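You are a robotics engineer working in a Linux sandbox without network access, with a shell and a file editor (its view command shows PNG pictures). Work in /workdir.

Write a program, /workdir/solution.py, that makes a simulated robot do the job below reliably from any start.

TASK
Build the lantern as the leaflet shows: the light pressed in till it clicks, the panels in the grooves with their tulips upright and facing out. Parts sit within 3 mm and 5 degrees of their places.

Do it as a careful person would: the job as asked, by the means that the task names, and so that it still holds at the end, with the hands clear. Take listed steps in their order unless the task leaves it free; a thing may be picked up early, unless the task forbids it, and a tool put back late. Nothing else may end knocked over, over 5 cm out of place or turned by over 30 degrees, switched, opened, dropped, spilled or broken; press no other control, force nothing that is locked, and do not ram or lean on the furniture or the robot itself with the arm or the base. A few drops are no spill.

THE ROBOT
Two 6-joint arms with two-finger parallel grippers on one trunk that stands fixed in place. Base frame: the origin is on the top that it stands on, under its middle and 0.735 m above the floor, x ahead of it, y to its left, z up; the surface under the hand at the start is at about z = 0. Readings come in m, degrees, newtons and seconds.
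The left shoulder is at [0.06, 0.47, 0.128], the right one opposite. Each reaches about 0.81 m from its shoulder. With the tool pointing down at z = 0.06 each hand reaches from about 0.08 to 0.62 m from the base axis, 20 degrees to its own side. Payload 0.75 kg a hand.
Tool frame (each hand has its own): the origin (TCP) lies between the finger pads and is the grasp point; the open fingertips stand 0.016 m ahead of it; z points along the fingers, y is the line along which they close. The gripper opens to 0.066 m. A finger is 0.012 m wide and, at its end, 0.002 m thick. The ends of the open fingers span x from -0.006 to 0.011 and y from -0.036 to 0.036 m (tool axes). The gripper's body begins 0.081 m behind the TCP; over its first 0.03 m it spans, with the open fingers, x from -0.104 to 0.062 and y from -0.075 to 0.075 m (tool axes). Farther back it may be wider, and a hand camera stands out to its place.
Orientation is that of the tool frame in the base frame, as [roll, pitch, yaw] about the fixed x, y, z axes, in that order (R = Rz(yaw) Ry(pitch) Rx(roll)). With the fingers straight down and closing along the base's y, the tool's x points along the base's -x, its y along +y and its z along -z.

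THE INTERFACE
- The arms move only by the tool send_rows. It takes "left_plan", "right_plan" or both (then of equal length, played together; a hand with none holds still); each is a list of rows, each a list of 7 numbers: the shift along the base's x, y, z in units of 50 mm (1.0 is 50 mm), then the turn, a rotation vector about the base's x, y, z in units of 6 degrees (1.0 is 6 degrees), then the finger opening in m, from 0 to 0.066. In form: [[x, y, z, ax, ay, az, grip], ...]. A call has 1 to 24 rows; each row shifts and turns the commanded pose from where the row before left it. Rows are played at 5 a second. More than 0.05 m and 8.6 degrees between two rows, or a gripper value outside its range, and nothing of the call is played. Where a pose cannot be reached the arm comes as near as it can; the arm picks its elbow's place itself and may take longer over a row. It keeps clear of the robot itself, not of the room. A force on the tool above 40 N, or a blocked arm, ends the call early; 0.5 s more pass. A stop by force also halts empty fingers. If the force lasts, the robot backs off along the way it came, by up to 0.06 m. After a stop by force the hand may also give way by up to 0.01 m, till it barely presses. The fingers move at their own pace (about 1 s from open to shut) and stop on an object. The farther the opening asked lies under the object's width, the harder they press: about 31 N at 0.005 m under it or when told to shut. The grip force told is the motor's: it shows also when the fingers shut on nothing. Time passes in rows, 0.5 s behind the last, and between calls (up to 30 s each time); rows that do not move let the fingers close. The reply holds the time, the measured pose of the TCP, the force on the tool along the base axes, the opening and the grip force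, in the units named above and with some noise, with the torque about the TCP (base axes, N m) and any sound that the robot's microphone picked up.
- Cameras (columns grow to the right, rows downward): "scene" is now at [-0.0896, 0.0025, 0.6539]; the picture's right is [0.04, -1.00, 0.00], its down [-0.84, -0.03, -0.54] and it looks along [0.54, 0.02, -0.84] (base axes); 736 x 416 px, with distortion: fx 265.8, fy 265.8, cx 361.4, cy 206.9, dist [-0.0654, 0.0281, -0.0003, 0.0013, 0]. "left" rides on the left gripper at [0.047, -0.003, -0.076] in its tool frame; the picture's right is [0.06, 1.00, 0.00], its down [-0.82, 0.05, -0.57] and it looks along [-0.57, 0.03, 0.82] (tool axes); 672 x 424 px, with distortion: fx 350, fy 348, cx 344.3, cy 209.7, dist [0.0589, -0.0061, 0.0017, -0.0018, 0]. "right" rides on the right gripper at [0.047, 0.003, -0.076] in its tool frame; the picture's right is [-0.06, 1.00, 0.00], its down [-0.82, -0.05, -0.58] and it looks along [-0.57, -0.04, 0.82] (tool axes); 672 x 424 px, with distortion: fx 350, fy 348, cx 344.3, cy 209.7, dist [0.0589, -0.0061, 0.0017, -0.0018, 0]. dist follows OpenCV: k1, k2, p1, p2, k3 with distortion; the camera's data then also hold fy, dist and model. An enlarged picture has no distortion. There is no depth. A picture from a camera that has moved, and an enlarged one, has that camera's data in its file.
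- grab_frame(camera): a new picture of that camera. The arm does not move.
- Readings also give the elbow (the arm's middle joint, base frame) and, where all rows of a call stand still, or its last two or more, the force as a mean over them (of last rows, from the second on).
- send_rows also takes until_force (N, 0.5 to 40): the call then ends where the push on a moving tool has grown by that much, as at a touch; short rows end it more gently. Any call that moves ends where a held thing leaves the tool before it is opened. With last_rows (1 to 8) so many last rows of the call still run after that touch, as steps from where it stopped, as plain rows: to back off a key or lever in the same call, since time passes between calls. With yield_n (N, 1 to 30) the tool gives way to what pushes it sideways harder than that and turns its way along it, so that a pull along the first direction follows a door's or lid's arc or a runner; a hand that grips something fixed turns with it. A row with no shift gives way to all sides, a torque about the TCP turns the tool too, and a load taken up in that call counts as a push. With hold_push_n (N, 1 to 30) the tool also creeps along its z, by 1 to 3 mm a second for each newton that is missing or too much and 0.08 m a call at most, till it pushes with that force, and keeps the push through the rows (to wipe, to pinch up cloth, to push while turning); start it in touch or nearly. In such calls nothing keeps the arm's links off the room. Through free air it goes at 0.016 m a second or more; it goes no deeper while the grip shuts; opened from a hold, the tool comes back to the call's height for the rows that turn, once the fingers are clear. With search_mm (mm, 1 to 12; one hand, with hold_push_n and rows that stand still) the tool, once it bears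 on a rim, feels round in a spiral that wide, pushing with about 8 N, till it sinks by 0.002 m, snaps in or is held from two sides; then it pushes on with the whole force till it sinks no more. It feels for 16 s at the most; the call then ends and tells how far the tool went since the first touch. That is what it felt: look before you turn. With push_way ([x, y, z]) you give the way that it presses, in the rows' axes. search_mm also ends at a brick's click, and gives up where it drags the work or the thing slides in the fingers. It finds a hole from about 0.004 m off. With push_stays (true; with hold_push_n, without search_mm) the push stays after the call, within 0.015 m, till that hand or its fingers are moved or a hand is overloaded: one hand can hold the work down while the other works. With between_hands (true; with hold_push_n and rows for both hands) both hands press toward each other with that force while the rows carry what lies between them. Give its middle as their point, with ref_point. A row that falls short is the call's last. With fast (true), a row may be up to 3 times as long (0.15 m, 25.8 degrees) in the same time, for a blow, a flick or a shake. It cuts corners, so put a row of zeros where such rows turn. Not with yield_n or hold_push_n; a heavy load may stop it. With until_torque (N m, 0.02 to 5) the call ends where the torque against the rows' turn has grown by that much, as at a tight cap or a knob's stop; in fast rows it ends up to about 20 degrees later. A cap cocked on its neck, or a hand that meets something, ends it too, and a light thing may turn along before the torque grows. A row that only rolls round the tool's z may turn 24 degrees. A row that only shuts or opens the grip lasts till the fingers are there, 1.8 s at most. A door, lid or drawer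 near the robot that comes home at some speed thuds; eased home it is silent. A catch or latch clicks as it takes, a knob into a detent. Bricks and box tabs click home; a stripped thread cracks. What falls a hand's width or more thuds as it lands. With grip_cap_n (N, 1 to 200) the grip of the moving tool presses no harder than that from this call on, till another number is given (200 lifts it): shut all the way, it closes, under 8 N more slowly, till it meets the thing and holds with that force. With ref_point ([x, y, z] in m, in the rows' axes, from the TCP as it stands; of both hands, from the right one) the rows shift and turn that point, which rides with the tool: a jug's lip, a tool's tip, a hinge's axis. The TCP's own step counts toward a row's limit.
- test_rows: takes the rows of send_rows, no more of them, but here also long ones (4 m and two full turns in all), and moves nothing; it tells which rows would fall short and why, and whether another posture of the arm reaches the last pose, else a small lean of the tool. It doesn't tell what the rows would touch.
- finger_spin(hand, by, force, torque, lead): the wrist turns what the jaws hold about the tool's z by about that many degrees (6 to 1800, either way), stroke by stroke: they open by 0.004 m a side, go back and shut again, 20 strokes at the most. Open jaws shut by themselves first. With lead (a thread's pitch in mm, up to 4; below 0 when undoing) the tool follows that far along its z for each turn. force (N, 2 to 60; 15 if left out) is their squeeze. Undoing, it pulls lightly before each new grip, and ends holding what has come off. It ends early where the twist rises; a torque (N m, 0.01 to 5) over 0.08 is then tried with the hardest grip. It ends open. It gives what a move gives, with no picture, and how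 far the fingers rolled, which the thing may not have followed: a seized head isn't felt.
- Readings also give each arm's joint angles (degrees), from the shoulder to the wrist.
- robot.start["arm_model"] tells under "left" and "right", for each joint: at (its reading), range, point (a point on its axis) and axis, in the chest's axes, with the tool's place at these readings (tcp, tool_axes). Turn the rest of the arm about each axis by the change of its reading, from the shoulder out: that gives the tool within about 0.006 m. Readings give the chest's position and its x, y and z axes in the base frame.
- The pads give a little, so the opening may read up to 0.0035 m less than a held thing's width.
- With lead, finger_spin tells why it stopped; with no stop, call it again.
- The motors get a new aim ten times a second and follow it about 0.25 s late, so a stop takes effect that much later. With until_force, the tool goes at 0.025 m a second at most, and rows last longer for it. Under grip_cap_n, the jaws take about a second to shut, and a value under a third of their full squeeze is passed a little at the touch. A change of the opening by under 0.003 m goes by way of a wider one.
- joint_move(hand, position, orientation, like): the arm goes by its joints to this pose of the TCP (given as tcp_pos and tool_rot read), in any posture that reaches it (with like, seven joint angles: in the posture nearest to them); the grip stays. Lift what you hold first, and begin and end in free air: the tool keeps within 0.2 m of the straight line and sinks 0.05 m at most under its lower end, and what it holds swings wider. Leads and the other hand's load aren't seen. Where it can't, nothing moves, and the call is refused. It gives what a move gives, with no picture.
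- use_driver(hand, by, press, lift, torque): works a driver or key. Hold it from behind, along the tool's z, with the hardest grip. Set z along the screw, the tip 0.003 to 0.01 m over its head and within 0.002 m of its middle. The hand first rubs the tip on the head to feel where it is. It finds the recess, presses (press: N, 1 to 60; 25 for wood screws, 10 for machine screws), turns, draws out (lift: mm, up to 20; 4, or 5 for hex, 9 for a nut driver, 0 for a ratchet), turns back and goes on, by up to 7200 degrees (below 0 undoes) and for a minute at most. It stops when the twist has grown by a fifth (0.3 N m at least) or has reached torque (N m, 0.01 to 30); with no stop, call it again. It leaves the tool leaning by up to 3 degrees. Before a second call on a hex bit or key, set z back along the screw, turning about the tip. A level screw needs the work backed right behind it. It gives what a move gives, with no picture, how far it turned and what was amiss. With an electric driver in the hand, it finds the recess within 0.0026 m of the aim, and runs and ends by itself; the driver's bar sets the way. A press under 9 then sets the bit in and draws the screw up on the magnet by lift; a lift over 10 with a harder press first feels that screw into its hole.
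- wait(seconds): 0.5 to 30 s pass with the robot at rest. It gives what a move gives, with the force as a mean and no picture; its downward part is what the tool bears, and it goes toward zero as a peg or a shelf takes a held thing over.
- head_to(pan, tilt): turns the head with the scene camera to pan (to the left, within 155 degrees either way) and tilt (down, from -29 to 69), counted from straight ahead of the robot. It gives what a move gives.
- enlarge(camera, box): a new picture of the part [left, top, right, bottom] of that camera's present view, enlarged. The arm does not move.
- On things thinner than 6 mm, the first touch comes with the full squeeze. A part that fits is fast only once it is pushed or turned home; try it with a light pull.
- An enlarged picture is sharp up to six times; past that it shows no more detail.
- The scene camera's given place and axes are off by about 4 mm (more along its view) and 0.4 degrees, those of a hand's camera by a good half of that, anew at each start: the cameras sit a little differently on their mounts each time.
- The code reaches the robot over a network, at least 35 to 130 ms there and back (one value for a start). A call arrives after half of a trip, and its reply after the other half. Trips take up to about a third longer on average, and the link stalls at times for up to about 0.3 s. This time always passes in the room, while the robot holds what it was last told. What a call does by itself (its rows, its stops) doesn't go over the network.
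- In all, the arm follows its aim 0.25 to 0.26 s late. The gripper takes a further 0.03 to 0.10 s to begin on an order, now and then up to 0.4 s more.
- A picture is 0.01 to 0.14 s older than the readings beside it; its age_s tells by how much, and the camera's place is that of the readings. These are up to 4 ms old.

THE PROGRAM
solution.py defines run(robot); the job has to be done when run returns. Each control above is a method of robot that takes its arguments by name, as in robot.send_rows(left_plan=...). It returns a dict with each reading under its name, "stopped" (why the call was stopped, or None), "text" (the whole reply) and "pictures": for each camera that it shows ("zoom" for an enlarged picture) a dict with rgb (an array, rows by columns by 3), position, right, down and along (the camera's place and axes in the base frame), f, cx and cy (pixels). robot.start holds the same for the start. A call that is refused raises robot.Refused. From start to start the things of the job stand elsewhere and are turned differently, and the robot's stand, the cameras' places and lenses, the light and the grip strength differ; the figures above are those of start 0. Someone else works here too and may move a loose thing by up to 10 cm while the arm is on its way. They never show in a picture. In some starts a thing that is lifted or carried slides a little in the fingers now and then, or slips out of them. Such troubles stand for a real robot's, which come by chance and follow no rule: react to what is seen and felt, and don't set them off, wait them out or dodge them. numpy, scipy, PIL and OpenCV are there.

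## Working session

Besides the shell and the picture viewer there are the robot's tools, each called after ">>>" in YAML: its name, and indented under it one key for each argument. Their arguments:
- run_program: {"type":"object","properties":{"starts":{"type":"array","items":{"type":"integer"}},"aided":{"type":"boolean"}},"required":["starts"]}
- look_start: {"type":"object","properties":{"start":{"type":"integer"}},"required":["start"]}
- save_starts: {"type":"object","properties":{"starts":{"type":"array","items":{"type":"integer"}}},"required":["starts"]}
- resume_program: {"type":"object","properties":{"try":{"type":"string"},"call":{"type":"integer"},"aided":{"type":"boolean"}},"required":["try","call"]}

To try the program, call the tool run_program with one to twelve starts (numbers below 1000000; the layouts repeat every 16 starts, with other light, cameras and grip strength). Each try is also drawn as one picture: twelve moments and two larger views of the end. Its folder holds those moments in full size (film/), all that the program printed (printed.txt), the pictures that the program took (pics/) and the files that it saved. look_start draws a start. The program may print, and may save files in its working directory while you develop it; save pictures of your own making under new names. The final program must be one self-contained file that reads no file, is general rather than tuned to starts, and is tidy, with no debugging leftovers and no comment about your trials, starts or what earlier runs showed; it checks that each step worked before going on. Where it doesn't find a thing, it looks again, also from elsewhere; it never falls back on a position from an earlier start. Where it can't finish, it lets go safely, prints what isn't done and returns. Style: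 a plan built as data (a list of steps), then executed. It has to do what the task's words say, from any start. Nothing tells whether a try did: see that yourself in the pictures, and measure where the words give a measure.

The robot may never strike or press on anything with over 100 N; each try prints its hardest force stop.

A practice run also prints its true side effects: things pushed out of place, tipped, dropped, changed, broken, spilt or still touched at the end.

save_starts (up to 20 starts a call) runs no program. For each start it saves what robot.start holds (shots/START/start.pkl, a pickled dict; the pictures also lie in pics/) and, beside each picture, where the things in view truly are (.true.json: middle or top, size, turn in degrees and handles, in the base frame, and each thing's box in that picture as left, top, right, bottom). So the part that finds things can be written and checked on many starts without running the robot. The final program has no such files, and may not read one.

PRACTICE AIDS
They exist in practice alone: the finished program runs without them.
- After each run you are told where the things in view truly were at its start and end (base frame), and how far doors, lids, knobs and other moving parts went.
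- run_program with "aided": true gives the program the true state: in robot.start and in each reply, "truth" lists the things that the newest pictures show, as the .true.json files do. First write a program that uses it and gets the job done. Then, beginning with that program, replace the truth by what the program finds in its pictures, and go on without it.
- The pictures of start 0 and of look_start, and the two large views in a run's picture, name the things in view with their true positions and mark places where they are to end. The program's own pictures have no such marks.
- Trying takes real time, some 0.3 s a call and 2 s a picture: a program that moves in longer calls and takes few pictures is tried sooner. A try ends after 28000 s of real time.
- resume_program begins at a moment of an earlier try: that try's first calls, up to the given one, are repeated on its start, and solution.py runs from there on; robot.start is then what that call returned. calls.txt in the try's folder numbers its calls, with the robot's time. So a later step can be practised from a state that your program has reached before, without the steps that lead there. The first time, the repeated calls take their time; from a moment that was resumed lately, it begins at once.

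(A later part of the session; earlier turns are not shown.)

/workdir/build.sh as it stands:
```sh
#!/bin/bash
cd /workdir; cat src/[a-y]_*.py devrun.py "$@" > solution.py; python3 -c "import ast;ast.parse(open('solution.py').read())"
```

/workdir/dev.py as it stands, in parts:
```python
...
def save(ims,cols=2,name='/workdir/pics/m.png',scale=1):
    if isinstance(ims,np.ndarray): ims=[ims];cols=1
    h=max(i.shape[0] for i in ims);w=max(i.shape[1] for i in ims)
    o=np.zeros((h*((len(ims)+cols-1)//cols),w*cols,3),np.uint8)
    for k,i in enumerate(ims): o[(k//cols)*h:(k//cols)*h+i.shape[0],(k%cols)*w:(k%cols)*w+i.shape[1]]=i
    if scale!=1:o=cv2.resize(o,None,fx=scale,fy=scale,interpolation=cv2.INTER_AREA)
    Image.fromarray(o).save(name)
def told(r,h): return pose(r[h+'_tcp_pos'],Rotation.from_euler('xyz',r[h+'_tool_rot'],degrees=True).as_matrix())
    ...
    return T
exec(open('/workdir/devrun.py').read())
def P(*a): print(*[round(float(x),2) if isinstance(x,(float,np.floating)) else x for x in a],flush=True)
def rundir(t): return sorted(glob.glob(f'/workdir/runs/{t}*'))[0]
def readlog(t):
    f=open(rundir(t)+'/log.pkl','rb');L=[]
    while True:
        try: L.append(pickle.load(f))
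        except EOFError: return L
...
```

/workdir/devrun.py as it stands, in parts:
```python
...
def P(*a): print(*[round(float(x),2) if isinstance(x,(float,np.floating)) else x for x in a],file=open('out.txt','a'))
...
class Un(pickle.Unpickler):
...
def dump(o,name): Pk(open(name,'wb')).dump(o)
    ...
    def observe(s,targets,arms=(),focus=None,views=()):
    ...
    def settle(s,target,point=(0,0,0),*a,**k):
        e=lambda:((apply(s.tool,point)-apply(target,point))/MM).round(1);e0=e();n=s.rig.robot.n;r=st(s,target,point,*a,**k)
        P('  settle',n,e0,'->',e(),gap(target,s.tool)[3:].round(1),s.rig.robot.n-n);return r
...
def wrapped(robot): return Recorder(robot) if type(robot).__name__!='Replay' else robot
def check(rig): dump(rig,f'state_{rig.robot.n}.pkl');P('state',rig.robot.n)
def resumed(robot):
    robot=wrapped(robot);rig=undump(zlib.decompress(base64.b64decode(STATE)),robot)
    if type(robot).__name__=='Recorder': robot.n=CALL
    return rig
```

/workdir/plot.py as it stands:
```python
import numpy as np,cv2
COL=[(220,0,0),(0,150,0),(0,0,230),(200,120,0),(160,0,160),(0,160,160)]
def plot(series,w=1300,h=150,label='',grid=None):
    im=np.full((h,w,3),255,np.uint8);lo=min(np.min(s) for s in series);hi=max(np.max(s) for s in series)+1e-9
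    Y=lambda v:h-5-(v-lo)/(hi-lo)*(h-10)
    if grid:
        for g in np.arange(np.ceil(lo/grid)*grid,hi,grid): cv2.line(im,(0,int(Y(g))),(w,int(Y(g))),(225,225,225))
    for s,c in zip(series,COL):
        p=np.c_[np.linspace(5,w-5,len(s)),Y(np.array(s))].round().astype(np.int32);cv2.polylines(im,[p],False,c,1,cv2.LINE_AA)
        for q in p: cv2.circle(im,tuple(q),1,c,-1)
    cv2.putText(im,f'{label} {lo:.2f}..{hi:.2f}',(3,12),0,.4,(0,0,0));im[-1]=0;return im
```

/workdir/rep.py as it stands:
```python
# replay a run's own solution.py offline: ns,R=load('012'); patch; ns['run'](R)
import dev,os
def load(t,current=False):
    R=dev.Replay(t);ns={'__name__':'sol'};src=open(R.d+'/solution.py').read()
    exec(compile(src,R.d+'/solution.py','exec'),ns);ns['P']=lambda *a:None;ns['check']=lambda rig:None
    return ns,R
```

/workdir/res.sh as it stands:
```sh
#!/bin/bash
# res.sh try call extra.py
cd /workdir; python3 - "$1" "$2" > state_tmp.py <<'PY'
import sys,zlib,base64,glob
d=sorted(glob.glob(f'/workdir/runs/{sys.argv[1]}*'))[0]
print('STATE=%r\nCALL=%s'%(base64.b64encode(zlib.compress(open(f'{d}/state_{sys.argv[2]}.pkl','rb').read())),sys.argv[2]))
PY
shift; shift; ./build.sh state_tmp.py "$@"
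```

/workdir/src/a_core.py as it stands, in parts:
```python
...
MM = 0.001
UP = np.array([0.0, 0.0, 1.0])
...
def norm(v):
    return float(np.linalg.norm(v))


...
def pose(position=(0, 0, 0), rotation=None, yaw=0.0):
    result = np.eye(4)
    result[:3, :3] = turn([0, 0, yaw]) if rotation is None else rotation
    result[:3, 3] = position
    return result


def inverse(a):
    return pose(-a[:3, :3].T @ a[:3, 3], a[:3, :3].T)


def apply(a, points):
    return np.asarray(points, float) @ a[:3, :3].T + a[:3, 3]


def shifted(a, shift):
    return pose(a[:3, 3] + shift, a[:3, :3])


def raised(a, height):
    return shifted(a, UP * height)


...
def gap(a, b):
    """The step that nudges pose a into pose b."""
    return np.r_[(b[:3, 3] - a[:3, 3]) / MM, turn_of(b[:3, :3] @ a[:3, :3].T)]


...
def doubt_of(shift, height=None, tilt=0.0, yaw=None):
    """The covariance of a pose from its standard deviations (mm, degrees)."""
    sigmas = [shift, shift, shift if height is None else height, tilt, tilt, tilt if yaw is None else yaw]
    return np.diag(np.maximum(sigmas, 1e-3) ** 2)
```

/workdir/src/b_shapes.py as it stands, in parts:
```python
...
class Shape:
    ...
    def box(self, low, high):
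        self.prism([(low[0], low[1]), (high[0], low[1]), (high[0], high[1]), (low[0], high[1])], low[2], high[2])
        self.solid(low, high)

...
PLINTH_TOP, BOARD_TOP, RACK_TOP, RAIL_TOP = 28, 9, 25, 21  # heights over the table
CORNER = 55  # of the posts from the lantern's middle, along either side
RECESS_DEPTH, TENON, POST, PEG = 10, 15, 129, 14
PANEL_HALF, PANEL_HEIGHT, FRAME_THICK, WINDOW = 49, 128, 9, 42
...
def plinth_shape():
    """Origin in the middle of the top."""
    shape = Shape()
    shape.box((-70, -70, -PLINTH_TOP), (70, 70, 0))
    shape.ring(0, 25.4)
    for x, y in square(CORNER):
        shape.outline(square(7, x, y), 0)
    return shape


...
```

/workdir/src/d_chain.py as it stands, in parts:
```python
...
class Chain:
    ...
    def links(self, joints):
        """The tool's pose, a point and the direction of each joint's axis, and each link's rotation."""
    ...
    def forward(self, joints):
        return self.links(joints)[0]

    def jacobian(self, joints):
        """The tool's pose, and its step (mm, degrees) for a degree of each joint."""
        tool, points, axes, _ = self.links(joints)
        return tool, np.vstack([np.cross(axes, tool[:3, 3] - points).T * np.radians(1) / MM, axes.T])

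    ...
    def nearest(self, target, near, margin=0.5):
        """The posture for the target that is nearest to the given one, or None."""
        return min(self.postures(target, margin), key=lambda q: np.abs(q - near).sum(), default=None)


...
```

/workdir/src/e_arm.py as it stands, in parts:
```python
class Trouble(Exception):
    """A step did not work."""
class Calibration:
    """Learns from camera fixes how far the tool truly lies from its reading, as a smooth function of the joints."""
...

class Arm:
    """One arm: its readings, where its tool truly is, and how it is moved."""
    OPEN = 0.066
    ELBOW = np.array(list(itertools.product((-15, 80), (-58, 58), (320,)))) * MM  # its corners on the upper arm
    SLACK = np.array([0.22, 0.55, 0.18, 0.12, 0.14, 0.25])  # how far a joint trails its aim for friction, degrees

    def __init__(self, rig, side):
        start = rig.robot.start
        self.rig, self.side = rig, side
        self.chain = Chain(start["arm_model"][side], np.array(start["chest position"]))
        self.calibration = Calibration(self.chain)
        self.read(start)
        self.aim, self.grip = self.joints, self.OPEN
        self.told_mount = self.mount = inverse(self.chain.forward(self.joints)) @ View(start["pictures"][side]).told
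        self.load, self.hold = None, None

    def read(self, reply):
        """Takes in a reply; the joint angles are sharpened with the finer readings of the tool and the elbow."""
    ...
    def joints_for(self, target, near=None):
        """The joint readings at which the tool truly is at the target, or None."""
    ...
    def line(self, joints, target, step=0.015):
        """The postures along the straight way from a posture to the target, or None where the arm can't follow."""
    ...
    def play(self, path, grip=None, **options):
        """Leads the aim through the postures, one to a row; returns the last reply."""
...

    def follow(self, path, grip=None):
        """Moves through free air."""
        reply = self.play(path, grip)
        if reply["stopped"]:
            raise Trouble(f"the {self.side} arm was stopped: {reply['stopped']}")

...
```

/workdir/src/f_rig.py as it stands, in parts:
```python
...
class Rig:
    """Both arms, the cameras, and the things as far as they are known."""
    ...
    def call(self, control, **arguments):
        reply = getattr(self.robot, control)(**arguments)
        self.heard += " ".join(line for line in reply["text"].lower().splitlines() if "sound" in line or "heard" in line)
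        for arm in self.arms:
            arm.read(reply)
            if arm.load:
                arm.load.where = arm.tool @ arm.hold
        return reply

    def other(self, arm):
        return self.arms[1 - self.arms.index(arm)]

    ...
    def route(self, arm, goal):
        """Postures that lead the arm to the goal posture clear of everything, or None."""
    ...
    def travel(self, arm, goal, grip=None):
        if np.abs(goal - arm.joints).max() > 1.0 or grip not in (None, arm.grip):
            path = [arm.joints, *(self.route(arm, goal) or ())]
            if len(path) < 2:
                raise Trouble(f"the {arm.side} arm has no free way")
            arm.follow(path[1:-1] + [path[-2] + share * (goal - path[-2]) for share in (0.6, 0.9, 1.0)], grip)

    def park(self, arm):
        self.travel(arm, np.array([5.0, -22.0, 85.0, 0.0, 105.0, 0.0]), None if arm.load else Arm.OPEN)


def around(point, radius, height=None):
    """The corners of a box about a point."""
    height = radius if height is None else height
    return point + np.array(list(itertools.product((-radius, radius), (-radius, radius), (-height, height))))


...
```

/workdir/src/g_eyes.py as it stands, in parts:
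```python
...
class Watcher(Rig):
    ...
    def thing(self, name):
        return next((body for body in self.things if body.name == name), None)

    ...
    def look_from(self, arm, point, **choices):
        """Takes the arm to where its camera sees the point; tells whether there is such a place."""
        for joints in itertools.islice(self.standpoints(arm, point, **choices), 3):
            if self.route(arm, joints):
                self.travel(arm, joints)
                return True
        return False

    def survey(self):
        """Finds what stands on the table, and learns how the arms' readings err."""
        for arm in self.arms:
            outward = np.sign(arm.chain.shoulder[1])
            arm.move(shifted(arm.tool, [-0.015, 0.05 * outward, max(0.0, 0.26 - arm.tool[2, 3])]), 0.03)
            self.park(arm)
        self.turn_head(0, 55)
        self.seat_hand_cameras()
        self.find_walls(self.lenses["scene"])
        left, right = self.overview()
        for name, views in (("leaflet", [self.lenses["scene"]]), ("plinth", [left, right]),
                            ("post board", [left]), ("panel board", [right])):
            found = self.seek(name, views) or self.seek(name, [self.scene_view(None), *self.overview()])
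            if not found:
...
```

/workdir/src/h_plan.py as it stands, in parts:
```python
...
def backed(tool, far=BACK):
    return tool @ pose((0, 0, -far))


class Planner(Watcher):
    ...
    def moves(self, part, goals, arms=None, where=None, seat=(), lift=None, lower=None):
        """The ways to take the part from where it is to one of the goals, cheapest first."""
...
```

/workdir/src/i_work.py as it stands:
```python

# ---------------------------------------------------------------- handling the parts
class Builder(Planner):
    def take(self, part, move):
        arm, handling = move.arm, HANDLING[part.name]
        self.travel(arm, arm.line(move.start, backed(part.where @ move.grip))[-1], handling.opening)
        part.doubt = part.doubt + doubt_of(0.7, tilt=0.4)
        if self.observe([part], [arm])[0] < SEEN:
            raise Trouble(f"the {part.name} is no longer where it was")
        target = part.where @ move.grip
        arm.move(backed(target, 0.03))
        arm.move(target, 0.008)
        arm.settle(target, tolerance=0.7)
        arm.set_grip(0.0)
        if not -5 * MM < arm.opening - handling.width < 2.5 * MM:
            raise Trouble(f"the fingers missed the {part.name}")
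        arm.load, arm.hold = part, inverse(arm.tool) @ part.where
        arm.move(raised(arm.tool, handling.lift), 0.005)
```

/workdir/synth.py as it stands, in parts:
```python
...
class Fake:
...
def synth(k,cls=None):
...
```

View /workdir/pics/m.png

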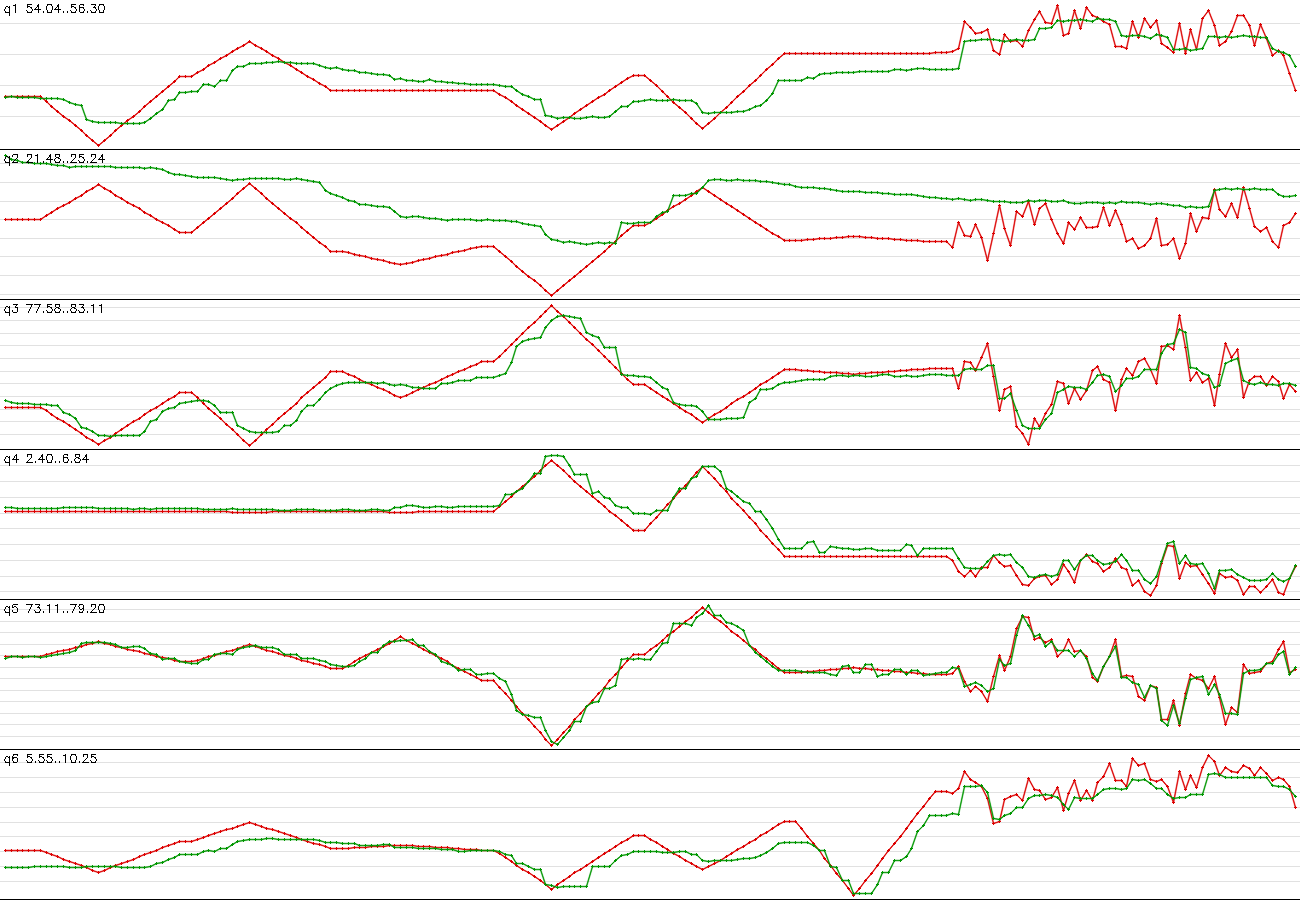

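```bash
cd /workdir
cat > e2.py <<'EOF'
def run(robot):
    rig=resumed(robot);R=rig.robot;arm=rig.arms[1];D=[]
    def rec(): D.append((arm.aim.copy(),arm.joints.copy()))
    T=raised(arm.chain.forward(arm.joints),.04)
    r=rig.call('joint_move',hand='right',position=T[:3,3].tolist(),orientation=Rotation.from_matrix(T[:3,:3]).as_euler('xyz',degrees=True).tolist());P(r['text'][-300:])
    arm.aim=arm.chain.nearest(T,arm.joints);rec()
    def go(d,n=1): arm.play([arm.aim+np.array(d)*(k+1)/n for k in range(n)]);rec()
    for n in(1,3,6):
        for _ in range(4): go([0,2.2,0,0,0,0],n);go([0,-2.2,0,0,0,0],n)
    for k in(3,4,5):
        for s in [1]*10+[-1]*14+[1]*6: go(np.eye(6)[k]*.08*s)
    g=np.random.default_rng(0);c=np.zeros(6)
    for _ in range(40):
        d=g.normal(size=6)*[0,0,0,.35,.35,0]-.2*c;c+=d;go(d)
    for _ in range(50):
        d=g.normal(size=6)*[1.3,1.3,1.3,1,1,1]-.5*c;c+=d;go(d,2)
    pickle.dump(D,open('d.pkl','wb'))
EOF
./res.sh 011 58 e2.py
```

```text
(no output)
```

>>> resume_program:
  try: "011_start0"
  call: 58

```text
start 0: the program ran to its end; ended at 306 s after 205 calls; force stops 0; side effects: ln light is still touched; picture: runs/014_start0/film.png
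truly, at the start (base frame, m): lantern plinth middle [0.316, -0.075, 0.014], turned -90.0 degrees; grooved post middle [0.261, 0.301, 0.089], turned 0.0 degrees; tulip panel middle [0.264, -0.295, 0.073], turned -90.0 degrees; grooved post middle [0.261, 0.237, 0.089], turned 0.0 degrees; tulip panel middle [0.334, -0.295, 0.073], turned -90.0 degrees; grooved post middle [0.261, 0.173, 0.089], turned -180.0 degrees; tulip panel middle [0.404, -0.295, 0.073], turned -90.0 degrees; grooved post middle [0.261, 0.109, 0.089], turned -90.0 degrees; tulip panel middle [0.474, -0.295, 0.073], turned -90.0 degrees; top frame middle [0.411, 0.205, 0.026], turned -90.0 degrees; lantern lid middle [0.515, -0.477, 0.027], turned -18.0 degrees; puck light middle [0.235, -0.401, 0.023], turned 140.0 degrees; post board middle [0.366, 0.205, 0.013], turned -90.0 degrees; panel board middle [0.366, -0.355, 0.013], turned -90.0 degrees; lantern leaflet middle [0.629, -0.024, 0.133], turned -89.0 degrees
truly, at the end (base frame, m): lantern plinth middle [0.316, -0.075, 0.014], turned -90.0 degrees; grooved post middle [0.261, 0.301, 0.089], turned 0.0 degrees; tulip panel middle [0.264, -0.295, 0.073], turned -90.0 degrees; grooved post middle [0.261, 0.237, 0.089], turned 0.0 degrees; tulip panel middle [0.334, -0.295, 0.073], turned -90.0 degrees; grooved post middle [0.261, 0.173, 0.089], turned -180.0 degrees; tulip panel middle [0.404, -0.295, 0.073], turned -90.0 degrees; grooved post middle [0.261, 0.109, 0.089], turned -90.0 degrees; tulip panel middle [0.474, -0.295, 0.073], turned -90.0 degrees; top frame middle [0.411, 0.205, 0.026], turned -90.0 degrees; lantern lid middle [0.515, -0.477, 0.027], turned -18.0 degrees; puck light middle [0.311, -0.071, 0.081], turned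 170.0 degrees; post board middle [0.366, 0.205, 0.013], turned -90.0 degrees; panel board middle [0.366, -0.355, 0.013], turned -90.0 degrees; lantern leaflet middle [0.629, -0.024, 0.133], turned -89.0 degrees
```

```bash
cd /workdir && cat runs/014_start0/out.txt; python3 - <<'EOF'
from dev import *
from plot import *
D=np.array(pickle.load(open('runs/014_start0/d.pkl','rb')));A,Q=D[:,0],D[:,1]
save([plot([A[:155,k],Q[:155,k]],label=f'q{k+1}',grid=.25,h=(80 if k<3 else 170)) for k in range(6)][0:0]+[np.vstack([plot([A[:155,k],Q[:155,k]],label=f'q{k+1}',grid=.25,h=(80 if k<3 else 150)) for k in range(6)])],1)
for k in range(6):
    m=np.diff(Q[154:,k]);l=(A-Q)[155:,k]
    print(k,*['%s %.2f+-%.2f n%d'%(n,l[s].mean(),l[s].std(),s.sum()) for n,s in(('++',m>1),('+',(m>.2)&(m<=1)),('-',(m<-.2)&(m>=-1)),('--',m<-1)) if s.any()],'stuck',l[abs(m)<.2].min().round(2),l[abs(m)<.2].max().round(2))
EOF
```

```text
.05, -0.04, 0.11]
right_opening: 0.0479
right_gripper_force: 31.1
right_joint angles: [54.8, 25.4, 0.0, 80.2, 5.2, 76.8, 6.5]
right_elbow: [0.1652, -0.3211, 0.3731]
chest position: [-0.0001, -0.0002, 0.1278]
chest axes: [[1.0, 0.0, 0.0], [0.0, 1.0, 0.0], [0.0, 0.0, 1.0]]
head pan, tilt: [-0.1, 55.0]
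0 ++ 0.23+-0.12 n11 + 0.35+-0.09 n7 - -0.24+-0.02 n5 -- -0.20+-0.08 n13 stuck -0.44 0.46
1 ++ -0.42+-0.11 n6 + -0.52+-0.14 n8 - -1.93+-0.15 n8 -- -1.88+-0.19 n6 stuck -2.13 -0.24
2 ++ -0.08+-0.19 n8 + -0.26+-0.35 n14 - -0.84+-0.17 n11 -- -1.12+-0.23 n7 stuck -1.0 -0.01
3 ++ 0.23+-0.11 n5 + 0.13+-0.15 n15 - -0.11+-0.05 n9 -- -0.11+-0.12 n9 stuck -0.09 0.09
4 ++ 0.06+-0.17 n12 + 0.19+-0.23 n9 - -0.12+-0.24 n15 -- -0.04+-0.10 n7 stuck -0.31 0.28
5 ++ 0.44+-0.14 n4 + 0.30+-0.15 n12 - -0.29+-0.10 n12 -- -0.19+-0.15 n5 stuck -0.28 0.51
```

View /workdir/pics/m.png

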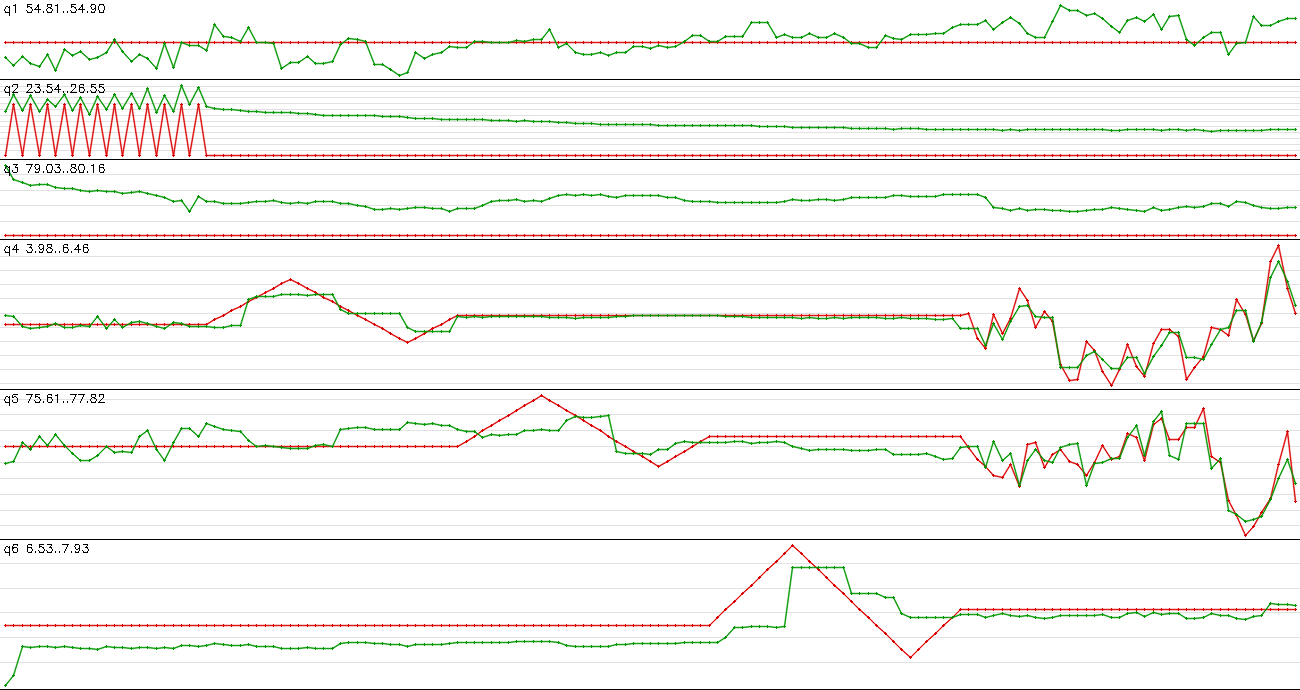

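```bash
cd /workdir && python3 - <<'EOF'
s=open('e2.py').read()
s=s.replace("    def go(d,n=1): arm.play([arm.aim+np.array(d)*(k+1)/n for k in range(n)]);rec()","""    def go(d,n=1):
        arm.aim=arm.aim+d;T=arm.chain.forward(arm.aim)
        rig.call('joint_move',hand='right',position=T[:3,3].tolist(),orientation=Rotation.from_matrix(T[:3,:3]).as_euler('xyz',degrees=True).tolist(),like=np.insert(arm.aim,2,0).tolist());rec()""")
open('e2.py','w').write(s)
EOF
./res.sh 011 58 e2.py
cat > t11.py <<'EOF'
from dev import *
from plot import *
D=np.array(pickle.load(open(rundir(sys.argv[1])+'/d.pkl','rb')));A,Q=D[:,0],D[:,1]
save([np.vstack([plot([A[:155,k],Q[:155,k]],label=f'q{k+1}',grid=.25,h=(70 if k<3 else 130),w=1100) for k in range(6)])],1)
for k in range(6):
    m=np.diff(Q[154:,k]);l=(A-Q)[155:,k]
    print(k,*['%s %.2f+-%.2f n%d'%(n,l[s].mean(),l[s].std(),s.sum()) for n,s in(('++',m>1),('+',(m>.2)&(m<=1)),('-',(m<-.2)&(m>=-1)),('--',m<-1)) if s.any()],'stuck',l[abs(m)<.2].min().round(2),l[abs(m)<.2].max().round(2))
EOF
```

```text
(no output)
```

>>> resume_program:
  try: "011_start0"
  call: 58

```text
start 0: the program ran to its end; ended at 288 s after 205 calls; force stops 0; side effects: ln light is still touched; picture: runs/015_start0/film.png
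truly, at the start (base frame, m): lantern plinth middle [0.316, -0.075, 0.014], turned -90.0 degrees; grooved post middle [0.261, 0.301, 0.089], turned 0.0 degrees; tulip panel middle [0.264, -0.295, 0.073], turned -90.0 degrees; grooved post middle [0.261, 0.237, 0.089], turned 0.0 degrees; tulip panel middle [0.334, -0.295, 0.073], turned -90.0 degrees; grooved post middle [0.261, 0.173, 0.089], turned -180.0 degrees; tulip panel middle [0.404, -0.295, 0.073], turned -90.0 degrees; grooved post middle [0.261, 0.109, 0.089], turned -90.0 degrees; tulip panel middle [0.474, -0.295, 0.073], turned -90.0 degrees; top frame middle [0.411, 0.205, 0.026], turned -90.0 degrees; lantern lid middle [0.515, -0.477, 0.027], turned -18.0 degrees; puck light middle [0.235, -0.401, 0.023], turned 140.0 degrees; post board middle [0.366, 0.205, 0.013], turned -90.0 degrees; panel board middle [0.366, -0.355, 0.013], turned -90.0 degrees; lantern leaflet middle [0.629, -0.024, 0.133], turned -89.0 degrees
truly, at the end (base frame, m): lantern plinth middle [0.316, -0.075, 0.014], turned -90.0 degrees; grooved post middle [0.261, 0.301, 0.089], turned 0.0 degrees; tulip panel middle [0.264, -0.295, 0.073], turned -90.0 degrees; grooved post middle [0.261, 0.237, 0.089], turned 0.0 degrees; tulip panel middle [0.334, -0.295, 0.073], turned -90.0 degrees; grooved post middle [0.261, 0.173, 0.089], turned -180.0 degrees; tulip panel middle [0.404, -0.295, 0.073], turned -90.0 degrees; grooved post middle [0.261, 0.109, 0.089], turned -90.0 degrees; tulip panel middle [0.474, -0.295, 0.073], turned -90.0 degrees; top frame middle [0.411, 0.205, 0.026], turned -90.0 degrees; lantern lid middle [0.515, -0.477, 0.027], turned -18.0 degrees; puck light middle [0.312, -0.072, 0.081], turned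 170.0 degrees; post board middle [0.366, 0.205, 0.013], turned -90.0 degrees; panel board middle [0.366, -0.355, 0.013], turned -90.0 degrees; lantern leaflet middle [0.629, -0.024, 0.133], turned -89.0 degrees
```

```bash
cd /workdir && python3 t11.py 015
```

```text
0 ++ 0.14+-0.07 n12 + 0.29+-0.06 n6 - -0.25+-0.07 n5 -- -0.16+-0.08 n13 stuck -0.36 0.39
1 ++ -0.39+-0.09 n6 + -0.49+-0.05 n8 - -1.86+-0.44 n9 -- -1.89+-0.09 n6 stuck -2.02 -0.36
2 ++ -0.19+-0.15 n11 + -0.05+-0.10 n5 - -1.03+-0.31 n10 -- -1.00+-0.14 n7 stuck -1.4 0.07
3 ++ 0.17+-0.06 n7 + 0.16+-0.13 n11 - -0.14+-0.08 n9 -- -0.13+-0.11 n8 stuck -0.29 0.36
4 ++ 0.05+-0.11 n10 + 0.13+-0.14 n13 - -0.10+-0.20 n17 -- -0.12+-0.22 n7 stuck -0.15 0.36
5 ++ 0.36+-0.08 n4 + 0.43+-0.14 n9 - -0.24+-0.16 n8 -- -0.43+-0.07 n5 stuck -0.61 0.63
```

View /workdir/pics/m.png

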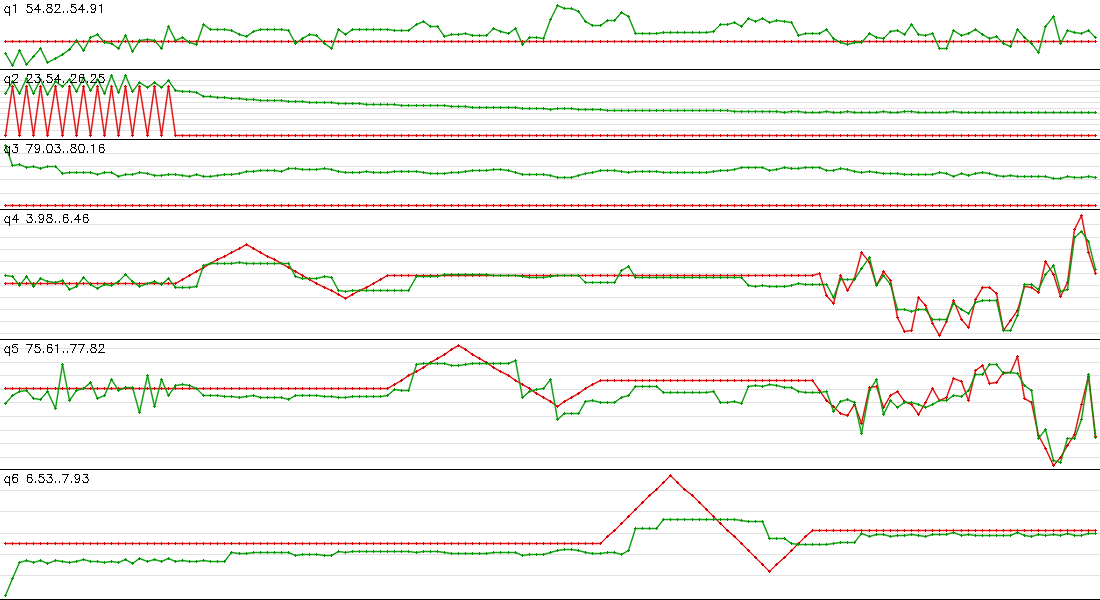

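```bash
cd /workdir && python3 - <<'EOF'
from dev import *
from synth import Fake
rig=Rig(Fake(0));arm=rig.arms[1];L=readlog('015');D=np.array(pickle.load(open(rundir('015')+'/d.pkl','rb')))
G=[]
for k,(n,kw,r) in enumerate(L[1:]):
    q=np.array(r['right_joint angles'])[arm.chain.moving];g=gap(arm.chain.forward(D[k,1]),told(r,'right'));G.append(np.r_[g,q-D[k,1]])
    if 5<k<11 or 55<k<62 or 69<k<80: print(k,r['t'],D[k,0,[1,4]],q,np.array(r['right_tcp_pos'])*1000,r['right_torque'])
print(np.std(G,0))
EOF
```

```text
6 129.8 [23.54 77.02] [54.8 25.4 79.8  5.1 77.   6.9] [313.6 -80.3  95.9] [-0.05, 0.0, -0.03]
7 130.6 [25.74 77.02] [54.8 26.  79.8  5.1 76.7  6.9] [314.1 -79.7  91.4] [-0.04, 0.1, 0.01]
8 131.5 [23.54 77.02] [54.8 25.8 79.7  5.1 77.5  6.9] [312.7 -81.2  93.9] [0.07, -0.1, -0.03]
9 132.3 [25.74 77.02] [54.8 26.1 79.7  4.9 76.8  6.9] [314.3 -79.9  91.2] [-0.06, 0.03, 0.02]
10 133.1 [23.54 77.02] [54.8 25.6 79.7  5.  77.   6.9] [313.9 -80.   95.4] [0.09, -0.03, 0.04]
56 169.6 [23.54 77.18] [54.9 24.9 79.7  4.9 77.   7. ] [314.1 -79.9 100.4] [0.07, -0.07, 0.05]
57 170.4 [23.54 77.26] [54.9 24.9 79.7  4.9 77.   7. ] [314.1 -79.9 100.5] [0.04, -0.1, 0.04]
58 171.2 [23.54 77.34] [54.9 24.9 79.7  5.2 77.5  7. ] [312.3 -80.6 100.6] [0.03, -0.08, -0.03]
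59 172.0 [23.54 77.42] [54.9 24.9 79.7  5.2 77.5  7. ] [312.3 -80.5 100.8] [0.04, -0.09, -0.06]
60 172.8 [23.54 77.5 ] [54.9 24.9 79.7  5.2 77.5  7. ] [312.4 -80.5 100.9] [-0.02, -0.06, -0.03]
61 173.5 [23.54 77.58] [54.9 24.9 79.7  5.2 77.5  7. ] [312.4 -80.5 100.9] [-0.04, -0.06, -0.01]
70 180.6 [23.54 77.34] [54.9 24.8 79.7  5.2 77.5  7. ] [312.2 -80.9 101.3] [0.07, -0.09, -0.04]
71 181.4 [23.54 77.26] [54.9 24.8 79.7  5.2 77.5  7. ] [312.3 -80.8 101.5] [0.05, -0.08, -0.01]
72 182.1 [23.54 77.18] [54.9 24.8 79.7  5.2 77.6  7. ] [312.2 -80.8 101.6] [0.03, -0.06, -0.02]
73 182.9 [23.54 77.1 ] [54.9 24.8 79.7  5.2 76.9  7. ] [314.  -78.8 101.9] [0.05, -0.01, -0.02]
74 183.7 [23.54 77.02] [54.9 24.8 79.7  5.2 77.   7. ] [313.8 -79.1 101.9] [0.05, -0.07, 0.02]
75 184.5 [23.54 76.94] [54.9 24.8 79.7  5.2 77.   7. ] [313.7 -79.2 102. ] [0.07, -0.08, -0.04]
76 185.3 [23.54 76.86] [54.9 24.8 79.7  5.2 77.   7. ] [313.7 -79.2 102.1] [0.05, -0.03, -0.01]
77 186.1 [23.54 76.78] [54.9 24.8 79.6  5.2 77.2  7. ] [313.1 -79.5 102.3] [0.04, -0.03, 0.02]
78 186.8 [23.54 76.7 ] [54.9 24.8 79.6  5.2 76.5  7. ] [314.5 -77.1 102.2] [0.01, 0.08, -0.04]
79 187.6 [23.54 76.78] [54.9 24.8 79.6  5.2 76.6  7. ] [314.3 -77.4 102.2] [0.0, -0.06, -0.02]
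[0.03 0.04 0.03 0.03 0.02 0.02 0.03 0.03 0.03 0.03 0.02 0.02]
```

```bash
cd /workdir && python3 - <<'EOF'
from dev import *
from plot import *
from synth import Fake
rig=Rig(Fake(0));arm=rig.arms[1];L=readlog('014');D=np.array(pickle.load(open(rundir('014')+'/d.pkl','rb')))
T=[]
for k,(n,kw,r) in enumerate(L[1:]):
    J=arm.chain.jacobian(D[k,1])[1]*np.r_[[MM/np.radians(1)]*3,1,1,1][:,None];T.append(-J.T@np.r_[r['right_force'],r['right_torque']])
T=np.array(T);E=D[:,0]-D[:,1];ims=[]
for k in range(6):
    p=np.polyfit(E[:,k],T[:,k],1);print(k,p,np.std(np.polyval(p,E[:,k])-T[:,k]),np.std(T[:,k]))
    if k in(1,2,3,4): ims.append(plot([E[:,k],(T[:,k]-p[1])/p[0]],label=f'q{k+1}',grid=.25,w=1200,h=130))
save([np.vstack(ims)],1)
EOF
```

```text
0 [0.58 0.  ] 0.2469635330766581 0.25850393445641195
1 [0.74 0.44] 0.5860716666937826 0.6850968752563579
2 [3.31 1.94] 1.1859663614636486 1.4312393660104066
3 [0.16 0.  ] 0.12267459510343828 0.12452690141754688
4 [1.34 0.33] 0.9475579380183591 0.9920815398125598
5 [ 0.23 -0.02] 0.04504937059430365 0.06727670368537085
```

View /workdir/pics/m.png

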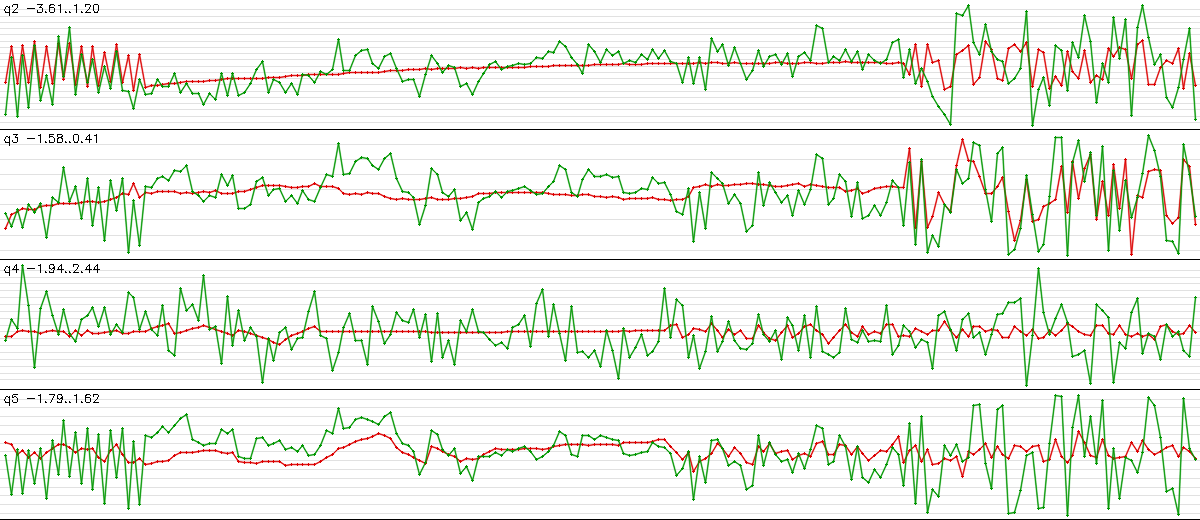

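```bash
cd /workdir
python3 - <<'EOF'
s=open('/workdir/src/e_arm.py').read()
s=s.replace('''class Arm:
''','''class Lag:
    """Learns how far each joint's aim has to lead it (degrees), for the weight on it and for its friction."""

    def __init__(self, chain):
        self.chain = chain
        self.weights = np.array([[0, 0.2, 0, 0], [1.55, 0.14, 0.77, 0], [1.55, 0.14, 0.77, 0],
                                 [3, 0.12, 1.5, 0], [3, 0.08, 1.5, 0], [0, 0.3, 0, 0]], float)
        self.doubts = [np.diag([slope, 0.07, 0.4 * slope, 0.1]) ** 2 for slope in (0.4, 0.4, 0.4, 3, 3, 3)]

    def _features(self, joints, way):
        tool, points, axes, _ = self.chain.links(joints)
        masses = ((2, 0.5, points[2]), (3, 0.75, (points[2] + points[4]) / 2), (6, 0.9, apply(tool, (0, 0, -0.11))))
        moment = sum(mass * np.cross(axes, centre - points)[:, 2] * (np.arange(6) < count) for count, mass, centre in masses)
        return np.column_stack([moment, way, way * np.abs(moment), np.ones(6)])

    def lead(self, joints, way):
        return (self._features(joints, way) * self.weights).sum(1)

    def learn(self, joints, way, lead, which):
        for k, features in enumerate(self._features(joints, way)):
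            if which[k]:
                self.doubts[k][3, 3] += 0.025 ** 2
                gain = self.doubts[k] @ features / (features @ self.doubts[k] @ features + 0.14 ** 2)
                self.weights[k] += gain * np.clip(lead[k] - features @ self.weights[k], -0.5, 0.5)
                self.doubts[k] -= np.outer(gain, features @ self.doubts[k])


class Arm:
''')
import re
s=re.sub(r"    SLACK = .*\n","",s)
s=s.replace("self.calibration = Calibration(self.chain)","self.calibration, self.lag = Calibration(self.chain), Lag(self.chain)")
a=s.index('    def follow(')
s=s[:a]+'''    def wake(self, shift):
        """Shifts the tool by its joints, after which its aim is known exactly."""
        told = shifted(self.chain.forward(self.joints), shift)
        self.aim = self.chain.nearest(told, self.joints)
        like = np.zeros(7)
        like[self.chain.moving] = self.aim
        self.rig.call("joint_move", hand=self.side, position=told[:3, 3].tolist(), like=like.tolist(),
                      orientation=Rotation.from_matrix(told[:3, :3]).as_euler("xyz", degrees=True).tolist())

    def follow(self, path, grip=None, touching=False, **options):
        """Leads the joints through the postures; in free air it then takes the strain off them."""
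        way, aims, first = np.zeros(6), [], self.joints
        for last, joints in zip([first, *path], path):
            way = np.clip(0.9 * way + (joints - last) / 0.08, -1, 1)
            aims.append(joints + self.lag.lead(joints, way))
        rest = [] if touching else [aims[-1], path[-1] + self.lag.lead(path[-1], way * [0.2, 0.2, 0.2, 1, 1, 1])]
        reply = self.play(aims + rest, grip, **options)
        if reply["stopped"] and not touching:
            raise Trouble(f"the {self.side} arm was stopped: {reply['stopped']}")
        if not touching:
            moved = way * (self.joints - [first, *path][max(0, len(path) - 5)])
            self.lag.learn(self.joints, way, aims[-1] - self.joints, (moved > 0.5) | (np.arange(6) > 2))
        return reply

    def path_to(self, target, step=0.015):
        path = self.line(self.joints, target, step)
        if path is None:
            raise Trouble(f"the {self.side} arm can't reach {np.round(target[:3, 3], 3)}")
        return path

    def glide(self, path, grip=None):
        """Follows the postures through free air, slowing down at the end."""
        before = [self.joints, *path][-2]
        self.follow([*path[:-1], before + 0.65 * (path[-1] - before), path[-1]], grip)

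    def move(self, target, step=0.015, grip=None):
        self.glide(self.path_to(target, step), grip)

    def solve(self, target, point, free, leeway):
        """The change of the free joints that best takes a point (tool axes) to the target, and what is left over,
        joint scatter included; leeway says how much each of the six misses (mm, degrees) matters."""
        tool, offset = self.tool, pose(point)
        slope = self.chain.jacobian(self.joints)[1]
        slope[:3] += np.cross(slope[3:].T, tool[:3, :3] @ point).T * np.radians(1) / MM
        slope, miss = slope[:, free] / np.array(leeway)[:, None], gap(tool @ offset, target @ offset) / leeway
        change = np.zeros(6)
        change[free] = np.linalg.lstsq(np.vstack([slope, 0.15 * np.eye(len(free))]), np.r_[miss, np.zeros(len(free))], rcond=None)[0]
        return change, norm(miss - slope @ change[free]) ** 2 + norm(0.15 * slope) ** 2

    def trim(self, target, point=(0, 0, 0), leeway=(0.8, 0.8, 1.5, 0.8, 0.8, 0.8), tries=5):
        """Corrects the pose till it is within leeway, leaving the big joints, which stick, alone where it can."""
        for _ in range(tries):
            if np.abs(gap(self.tool @ pose(point), target @ pose(point)) / leeway).max() < 1:
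                return
            choices = [self.solve(target, point, [*big, 3, 4, 5], leeway)
                       for count in range(4) for big in itertools.combinations(range(3), count)]
            change = min(choices, key=lambda choice: choice[1] - 0.5 * np.count_nonzero(np.abs(choice[0][:3]) > 0.25))[0]
            self.follow([self.joints + change])

    def set_grip(self, opening, **options):
        self.play([self.aim] * 2, opening, **options)


'''
open('/workdir/src/e_arm.py','w').write(s)
s=open('/workdir/src/f_rig.py').read()
a=s.index('            path = [arm.joints, *(self.route');b=s.index('    def park')
s=s[:a]+'''            path = self.route(arm, goal)
            if path is None:
                raise Trouble(f"the {arm.side} arm has no free way")
            arm.glide(path, grip)

'''+s[b:]
s=s.replace('''" ".join(line for line in reply["text"].lower().splitlines() if "sound" in line or "heard" in line)''','''"".join(line for line in reply["text"].splitlines() if line.startswith("heard"))''')
open('/workdir/src/f_rig.py','w').write(s)
s=open('/workdir/src/g_eyes.py').read()
s=s.replace('''            outward = np.sign(arm.chain.shoulder[1])
            arm.move(shifted(arm.tool, [-0.015, 0.05 * outward, max(0.0, 0.26 - arm.tool[2, 3])]), 0.03)
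''','''            arm.wake([-0.015, 0.05 * np.sign(arm.chain.shoulder[1]), max(0.01, 0.27 - arm.tool[2, 3])])
''')
open('/workdir/src/g_eyes.py','w').write(s)
s=open('/workdir/src/b_shapes.py').read()
s=s.replace("RECESS_DEPTH, TENON, POST, PEG = 10,","RECESS_DEPTH, TENON, POST, PEG = 7,").replace("shape.box((-70, -70, -PLINTH_TOP), (70, 70, 0))","shape.box((-70, -70, 3 - PLINTH_TOP), (70, 70, 0))")
open('/workdir/src/b_shapes.py','w').write(s)
s=open('/workdir/src/i_work.py').read()
s=s.replace("        arm.move(backed(target, 0.03))\n        arm.move(target, 0.008)\n        arm.settle(target, tolerance=0.7)\n","        arm.move(backed(target, 0.025))\n        arm.move(target, 0.008)\n        arm.trim(target)\n")
open('/workdir/src/i_work.py','w').write(s)
s=open('/workdir/devrun.py').read()
s=s.replace("settle","trim")
open('/workdir/devrun.py','w').write(s)
EOF
cat > e1.py <<'EOF'
def run(robot):
    rig=Builder(wrapped(robot));rig.survey();check(rig)
    pl=rig.thing('plinth');part=[b for b in rig.things if b.name=='post'][0]
    m=next(rig.moves(part,[pl.where@pose(yaw=y)@pose((-.055,-.055,0)) for y in (90,180,0)],arms=rig.arms[:1]));arm=m.arm;ob=rig.other(arm);P(m.cost,m.start,m.end,m.goal[:3,3])
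    rig.take(part,m);P('opening',arm.opening/MM)
    part.doubt=doubt_of(1.5,tilt=1.5);rig.observe([part],[arm])
    rig.travel(arm,arm.joints_for(raised(m.goal,.03)@inverse(arm.hold),m.end))
    P(rig.look_from(ob,m.goal[:3,3],ranges=(.2,.24),tilts=(45,35,25)))
    part.doubt=doubt_of(1.5,tilt=1.5);rig.observe([part],[arm,ob])
    rig.observe([part],[ob],around(m.goal[:3,3]+UP*.015,.02))
    rig.m=m;rig.part=part;check(rig)
    for a in rig.arms: P(a.lag.weights)
EOF
./build.sh e1.py; python3 mont.py 2 0.8 $(ls runs/012_start0/pics/*zoom.png | tail -4 | sed -n '2p;4p')
```

```text
(no output)
```

View /workdir/pics/m.png

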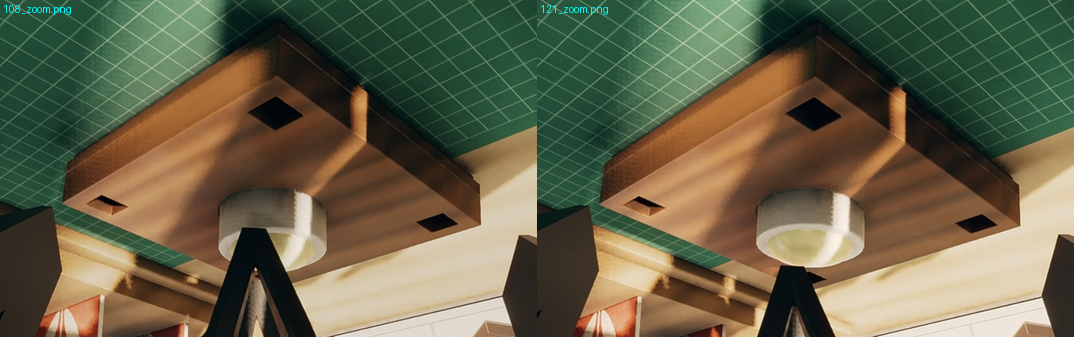

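>>> run_program:
  starts: [0]
  aided: true

```text
start 0: the program ran to its end; ended at 116 s after 58 calls; force stops 0; side effects: ln post3 is still touched; picture: runs/016_start0/film.png
truly, at the start (base frame, m): lantern plinth middle [0.316, -0.075, 0.014], turned -90.0 degrees; grooved post middle [0.261, 0.301, 0.089], turned 0.0 degrees; tulip panel middle [0.264, -0.295, 0.073], turned -90.0 degrees; grooved post middle [0.261, 0.237, 0.089], turned 0.0 degrees; tulip panel middle [0.334, -0.295, 0.073], turned -90.0 degrees; grooved post middle [0.261, 0.173, 0.089], turned -180.0 degrees; tulip panel middle [0.404, -0.295, 0.073], turned -90.0 degrees; grooved post middle [0.261, 0.109, 0.089], turned -90.0 degrees; tulip panel middle [0.474, -0.295, 0.073], turned -90.0 degrees; top frame middle [0.411, 0.205, 0.026], turned -90.0 degrees; lantern lid middle [0.515, -0.477, 0.027], turned -18.0 degrees; puck light middle [0.235, -0.401, 0.023], turned 140.0 degrees; post board middle [0.366, 0.205, 0.013], turned -90.0 degrees; panel board middle [0.366, -0.355, 0.013], turned -90.0 degrees; lantern leaflet middle [0.629, -0.024, 0.133], turned -89.0 degrees
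truly, at the end (base frame, m): lantern plinth middle [0.316, -0.075, 0.014], turned -90.0 degrees; grooved post middle [0.261, 0.301, 0.089], turned 0.0 degrees; tulip panel middle [0.264, -0.295, 0.073], turned -90.0 degrees; grooved post middle [0.261, 0.237, 0.089], turned 0.0 degrees; tulip panel middle [0.334, -0.295, 0.073], turned -90.0 degrees; grooved post middle [0.261, 0.173, 0.089], turned -180.0 degrees; tulip panel middle [0.404, -0.295, 0.073], turned -90.0 degrees; grooved post middle [0.374, -0.017, 0.124], turned 180.0 degrees; tulip panel middle [0.474, -0.295, 0.073], turned -90.0 degrees; top frame middle [0.411, 0.205, 0.026], turned -90.0 degrees; lantern lid middle [0.515, -0.477, 0.027], turned -18.0 degrees; puck light middle [0.235, -0.401, 0.023], turned 140.0 degrees; post board middle [0.366, 0.205, 0.013], turned -90.0 degrees; lantern leaflet middle [0.629, -0.024, 0.133], turned -89.0 degrees; panel board middle [0.366, -0.355, 0.013], turned -90.0 degrees
```

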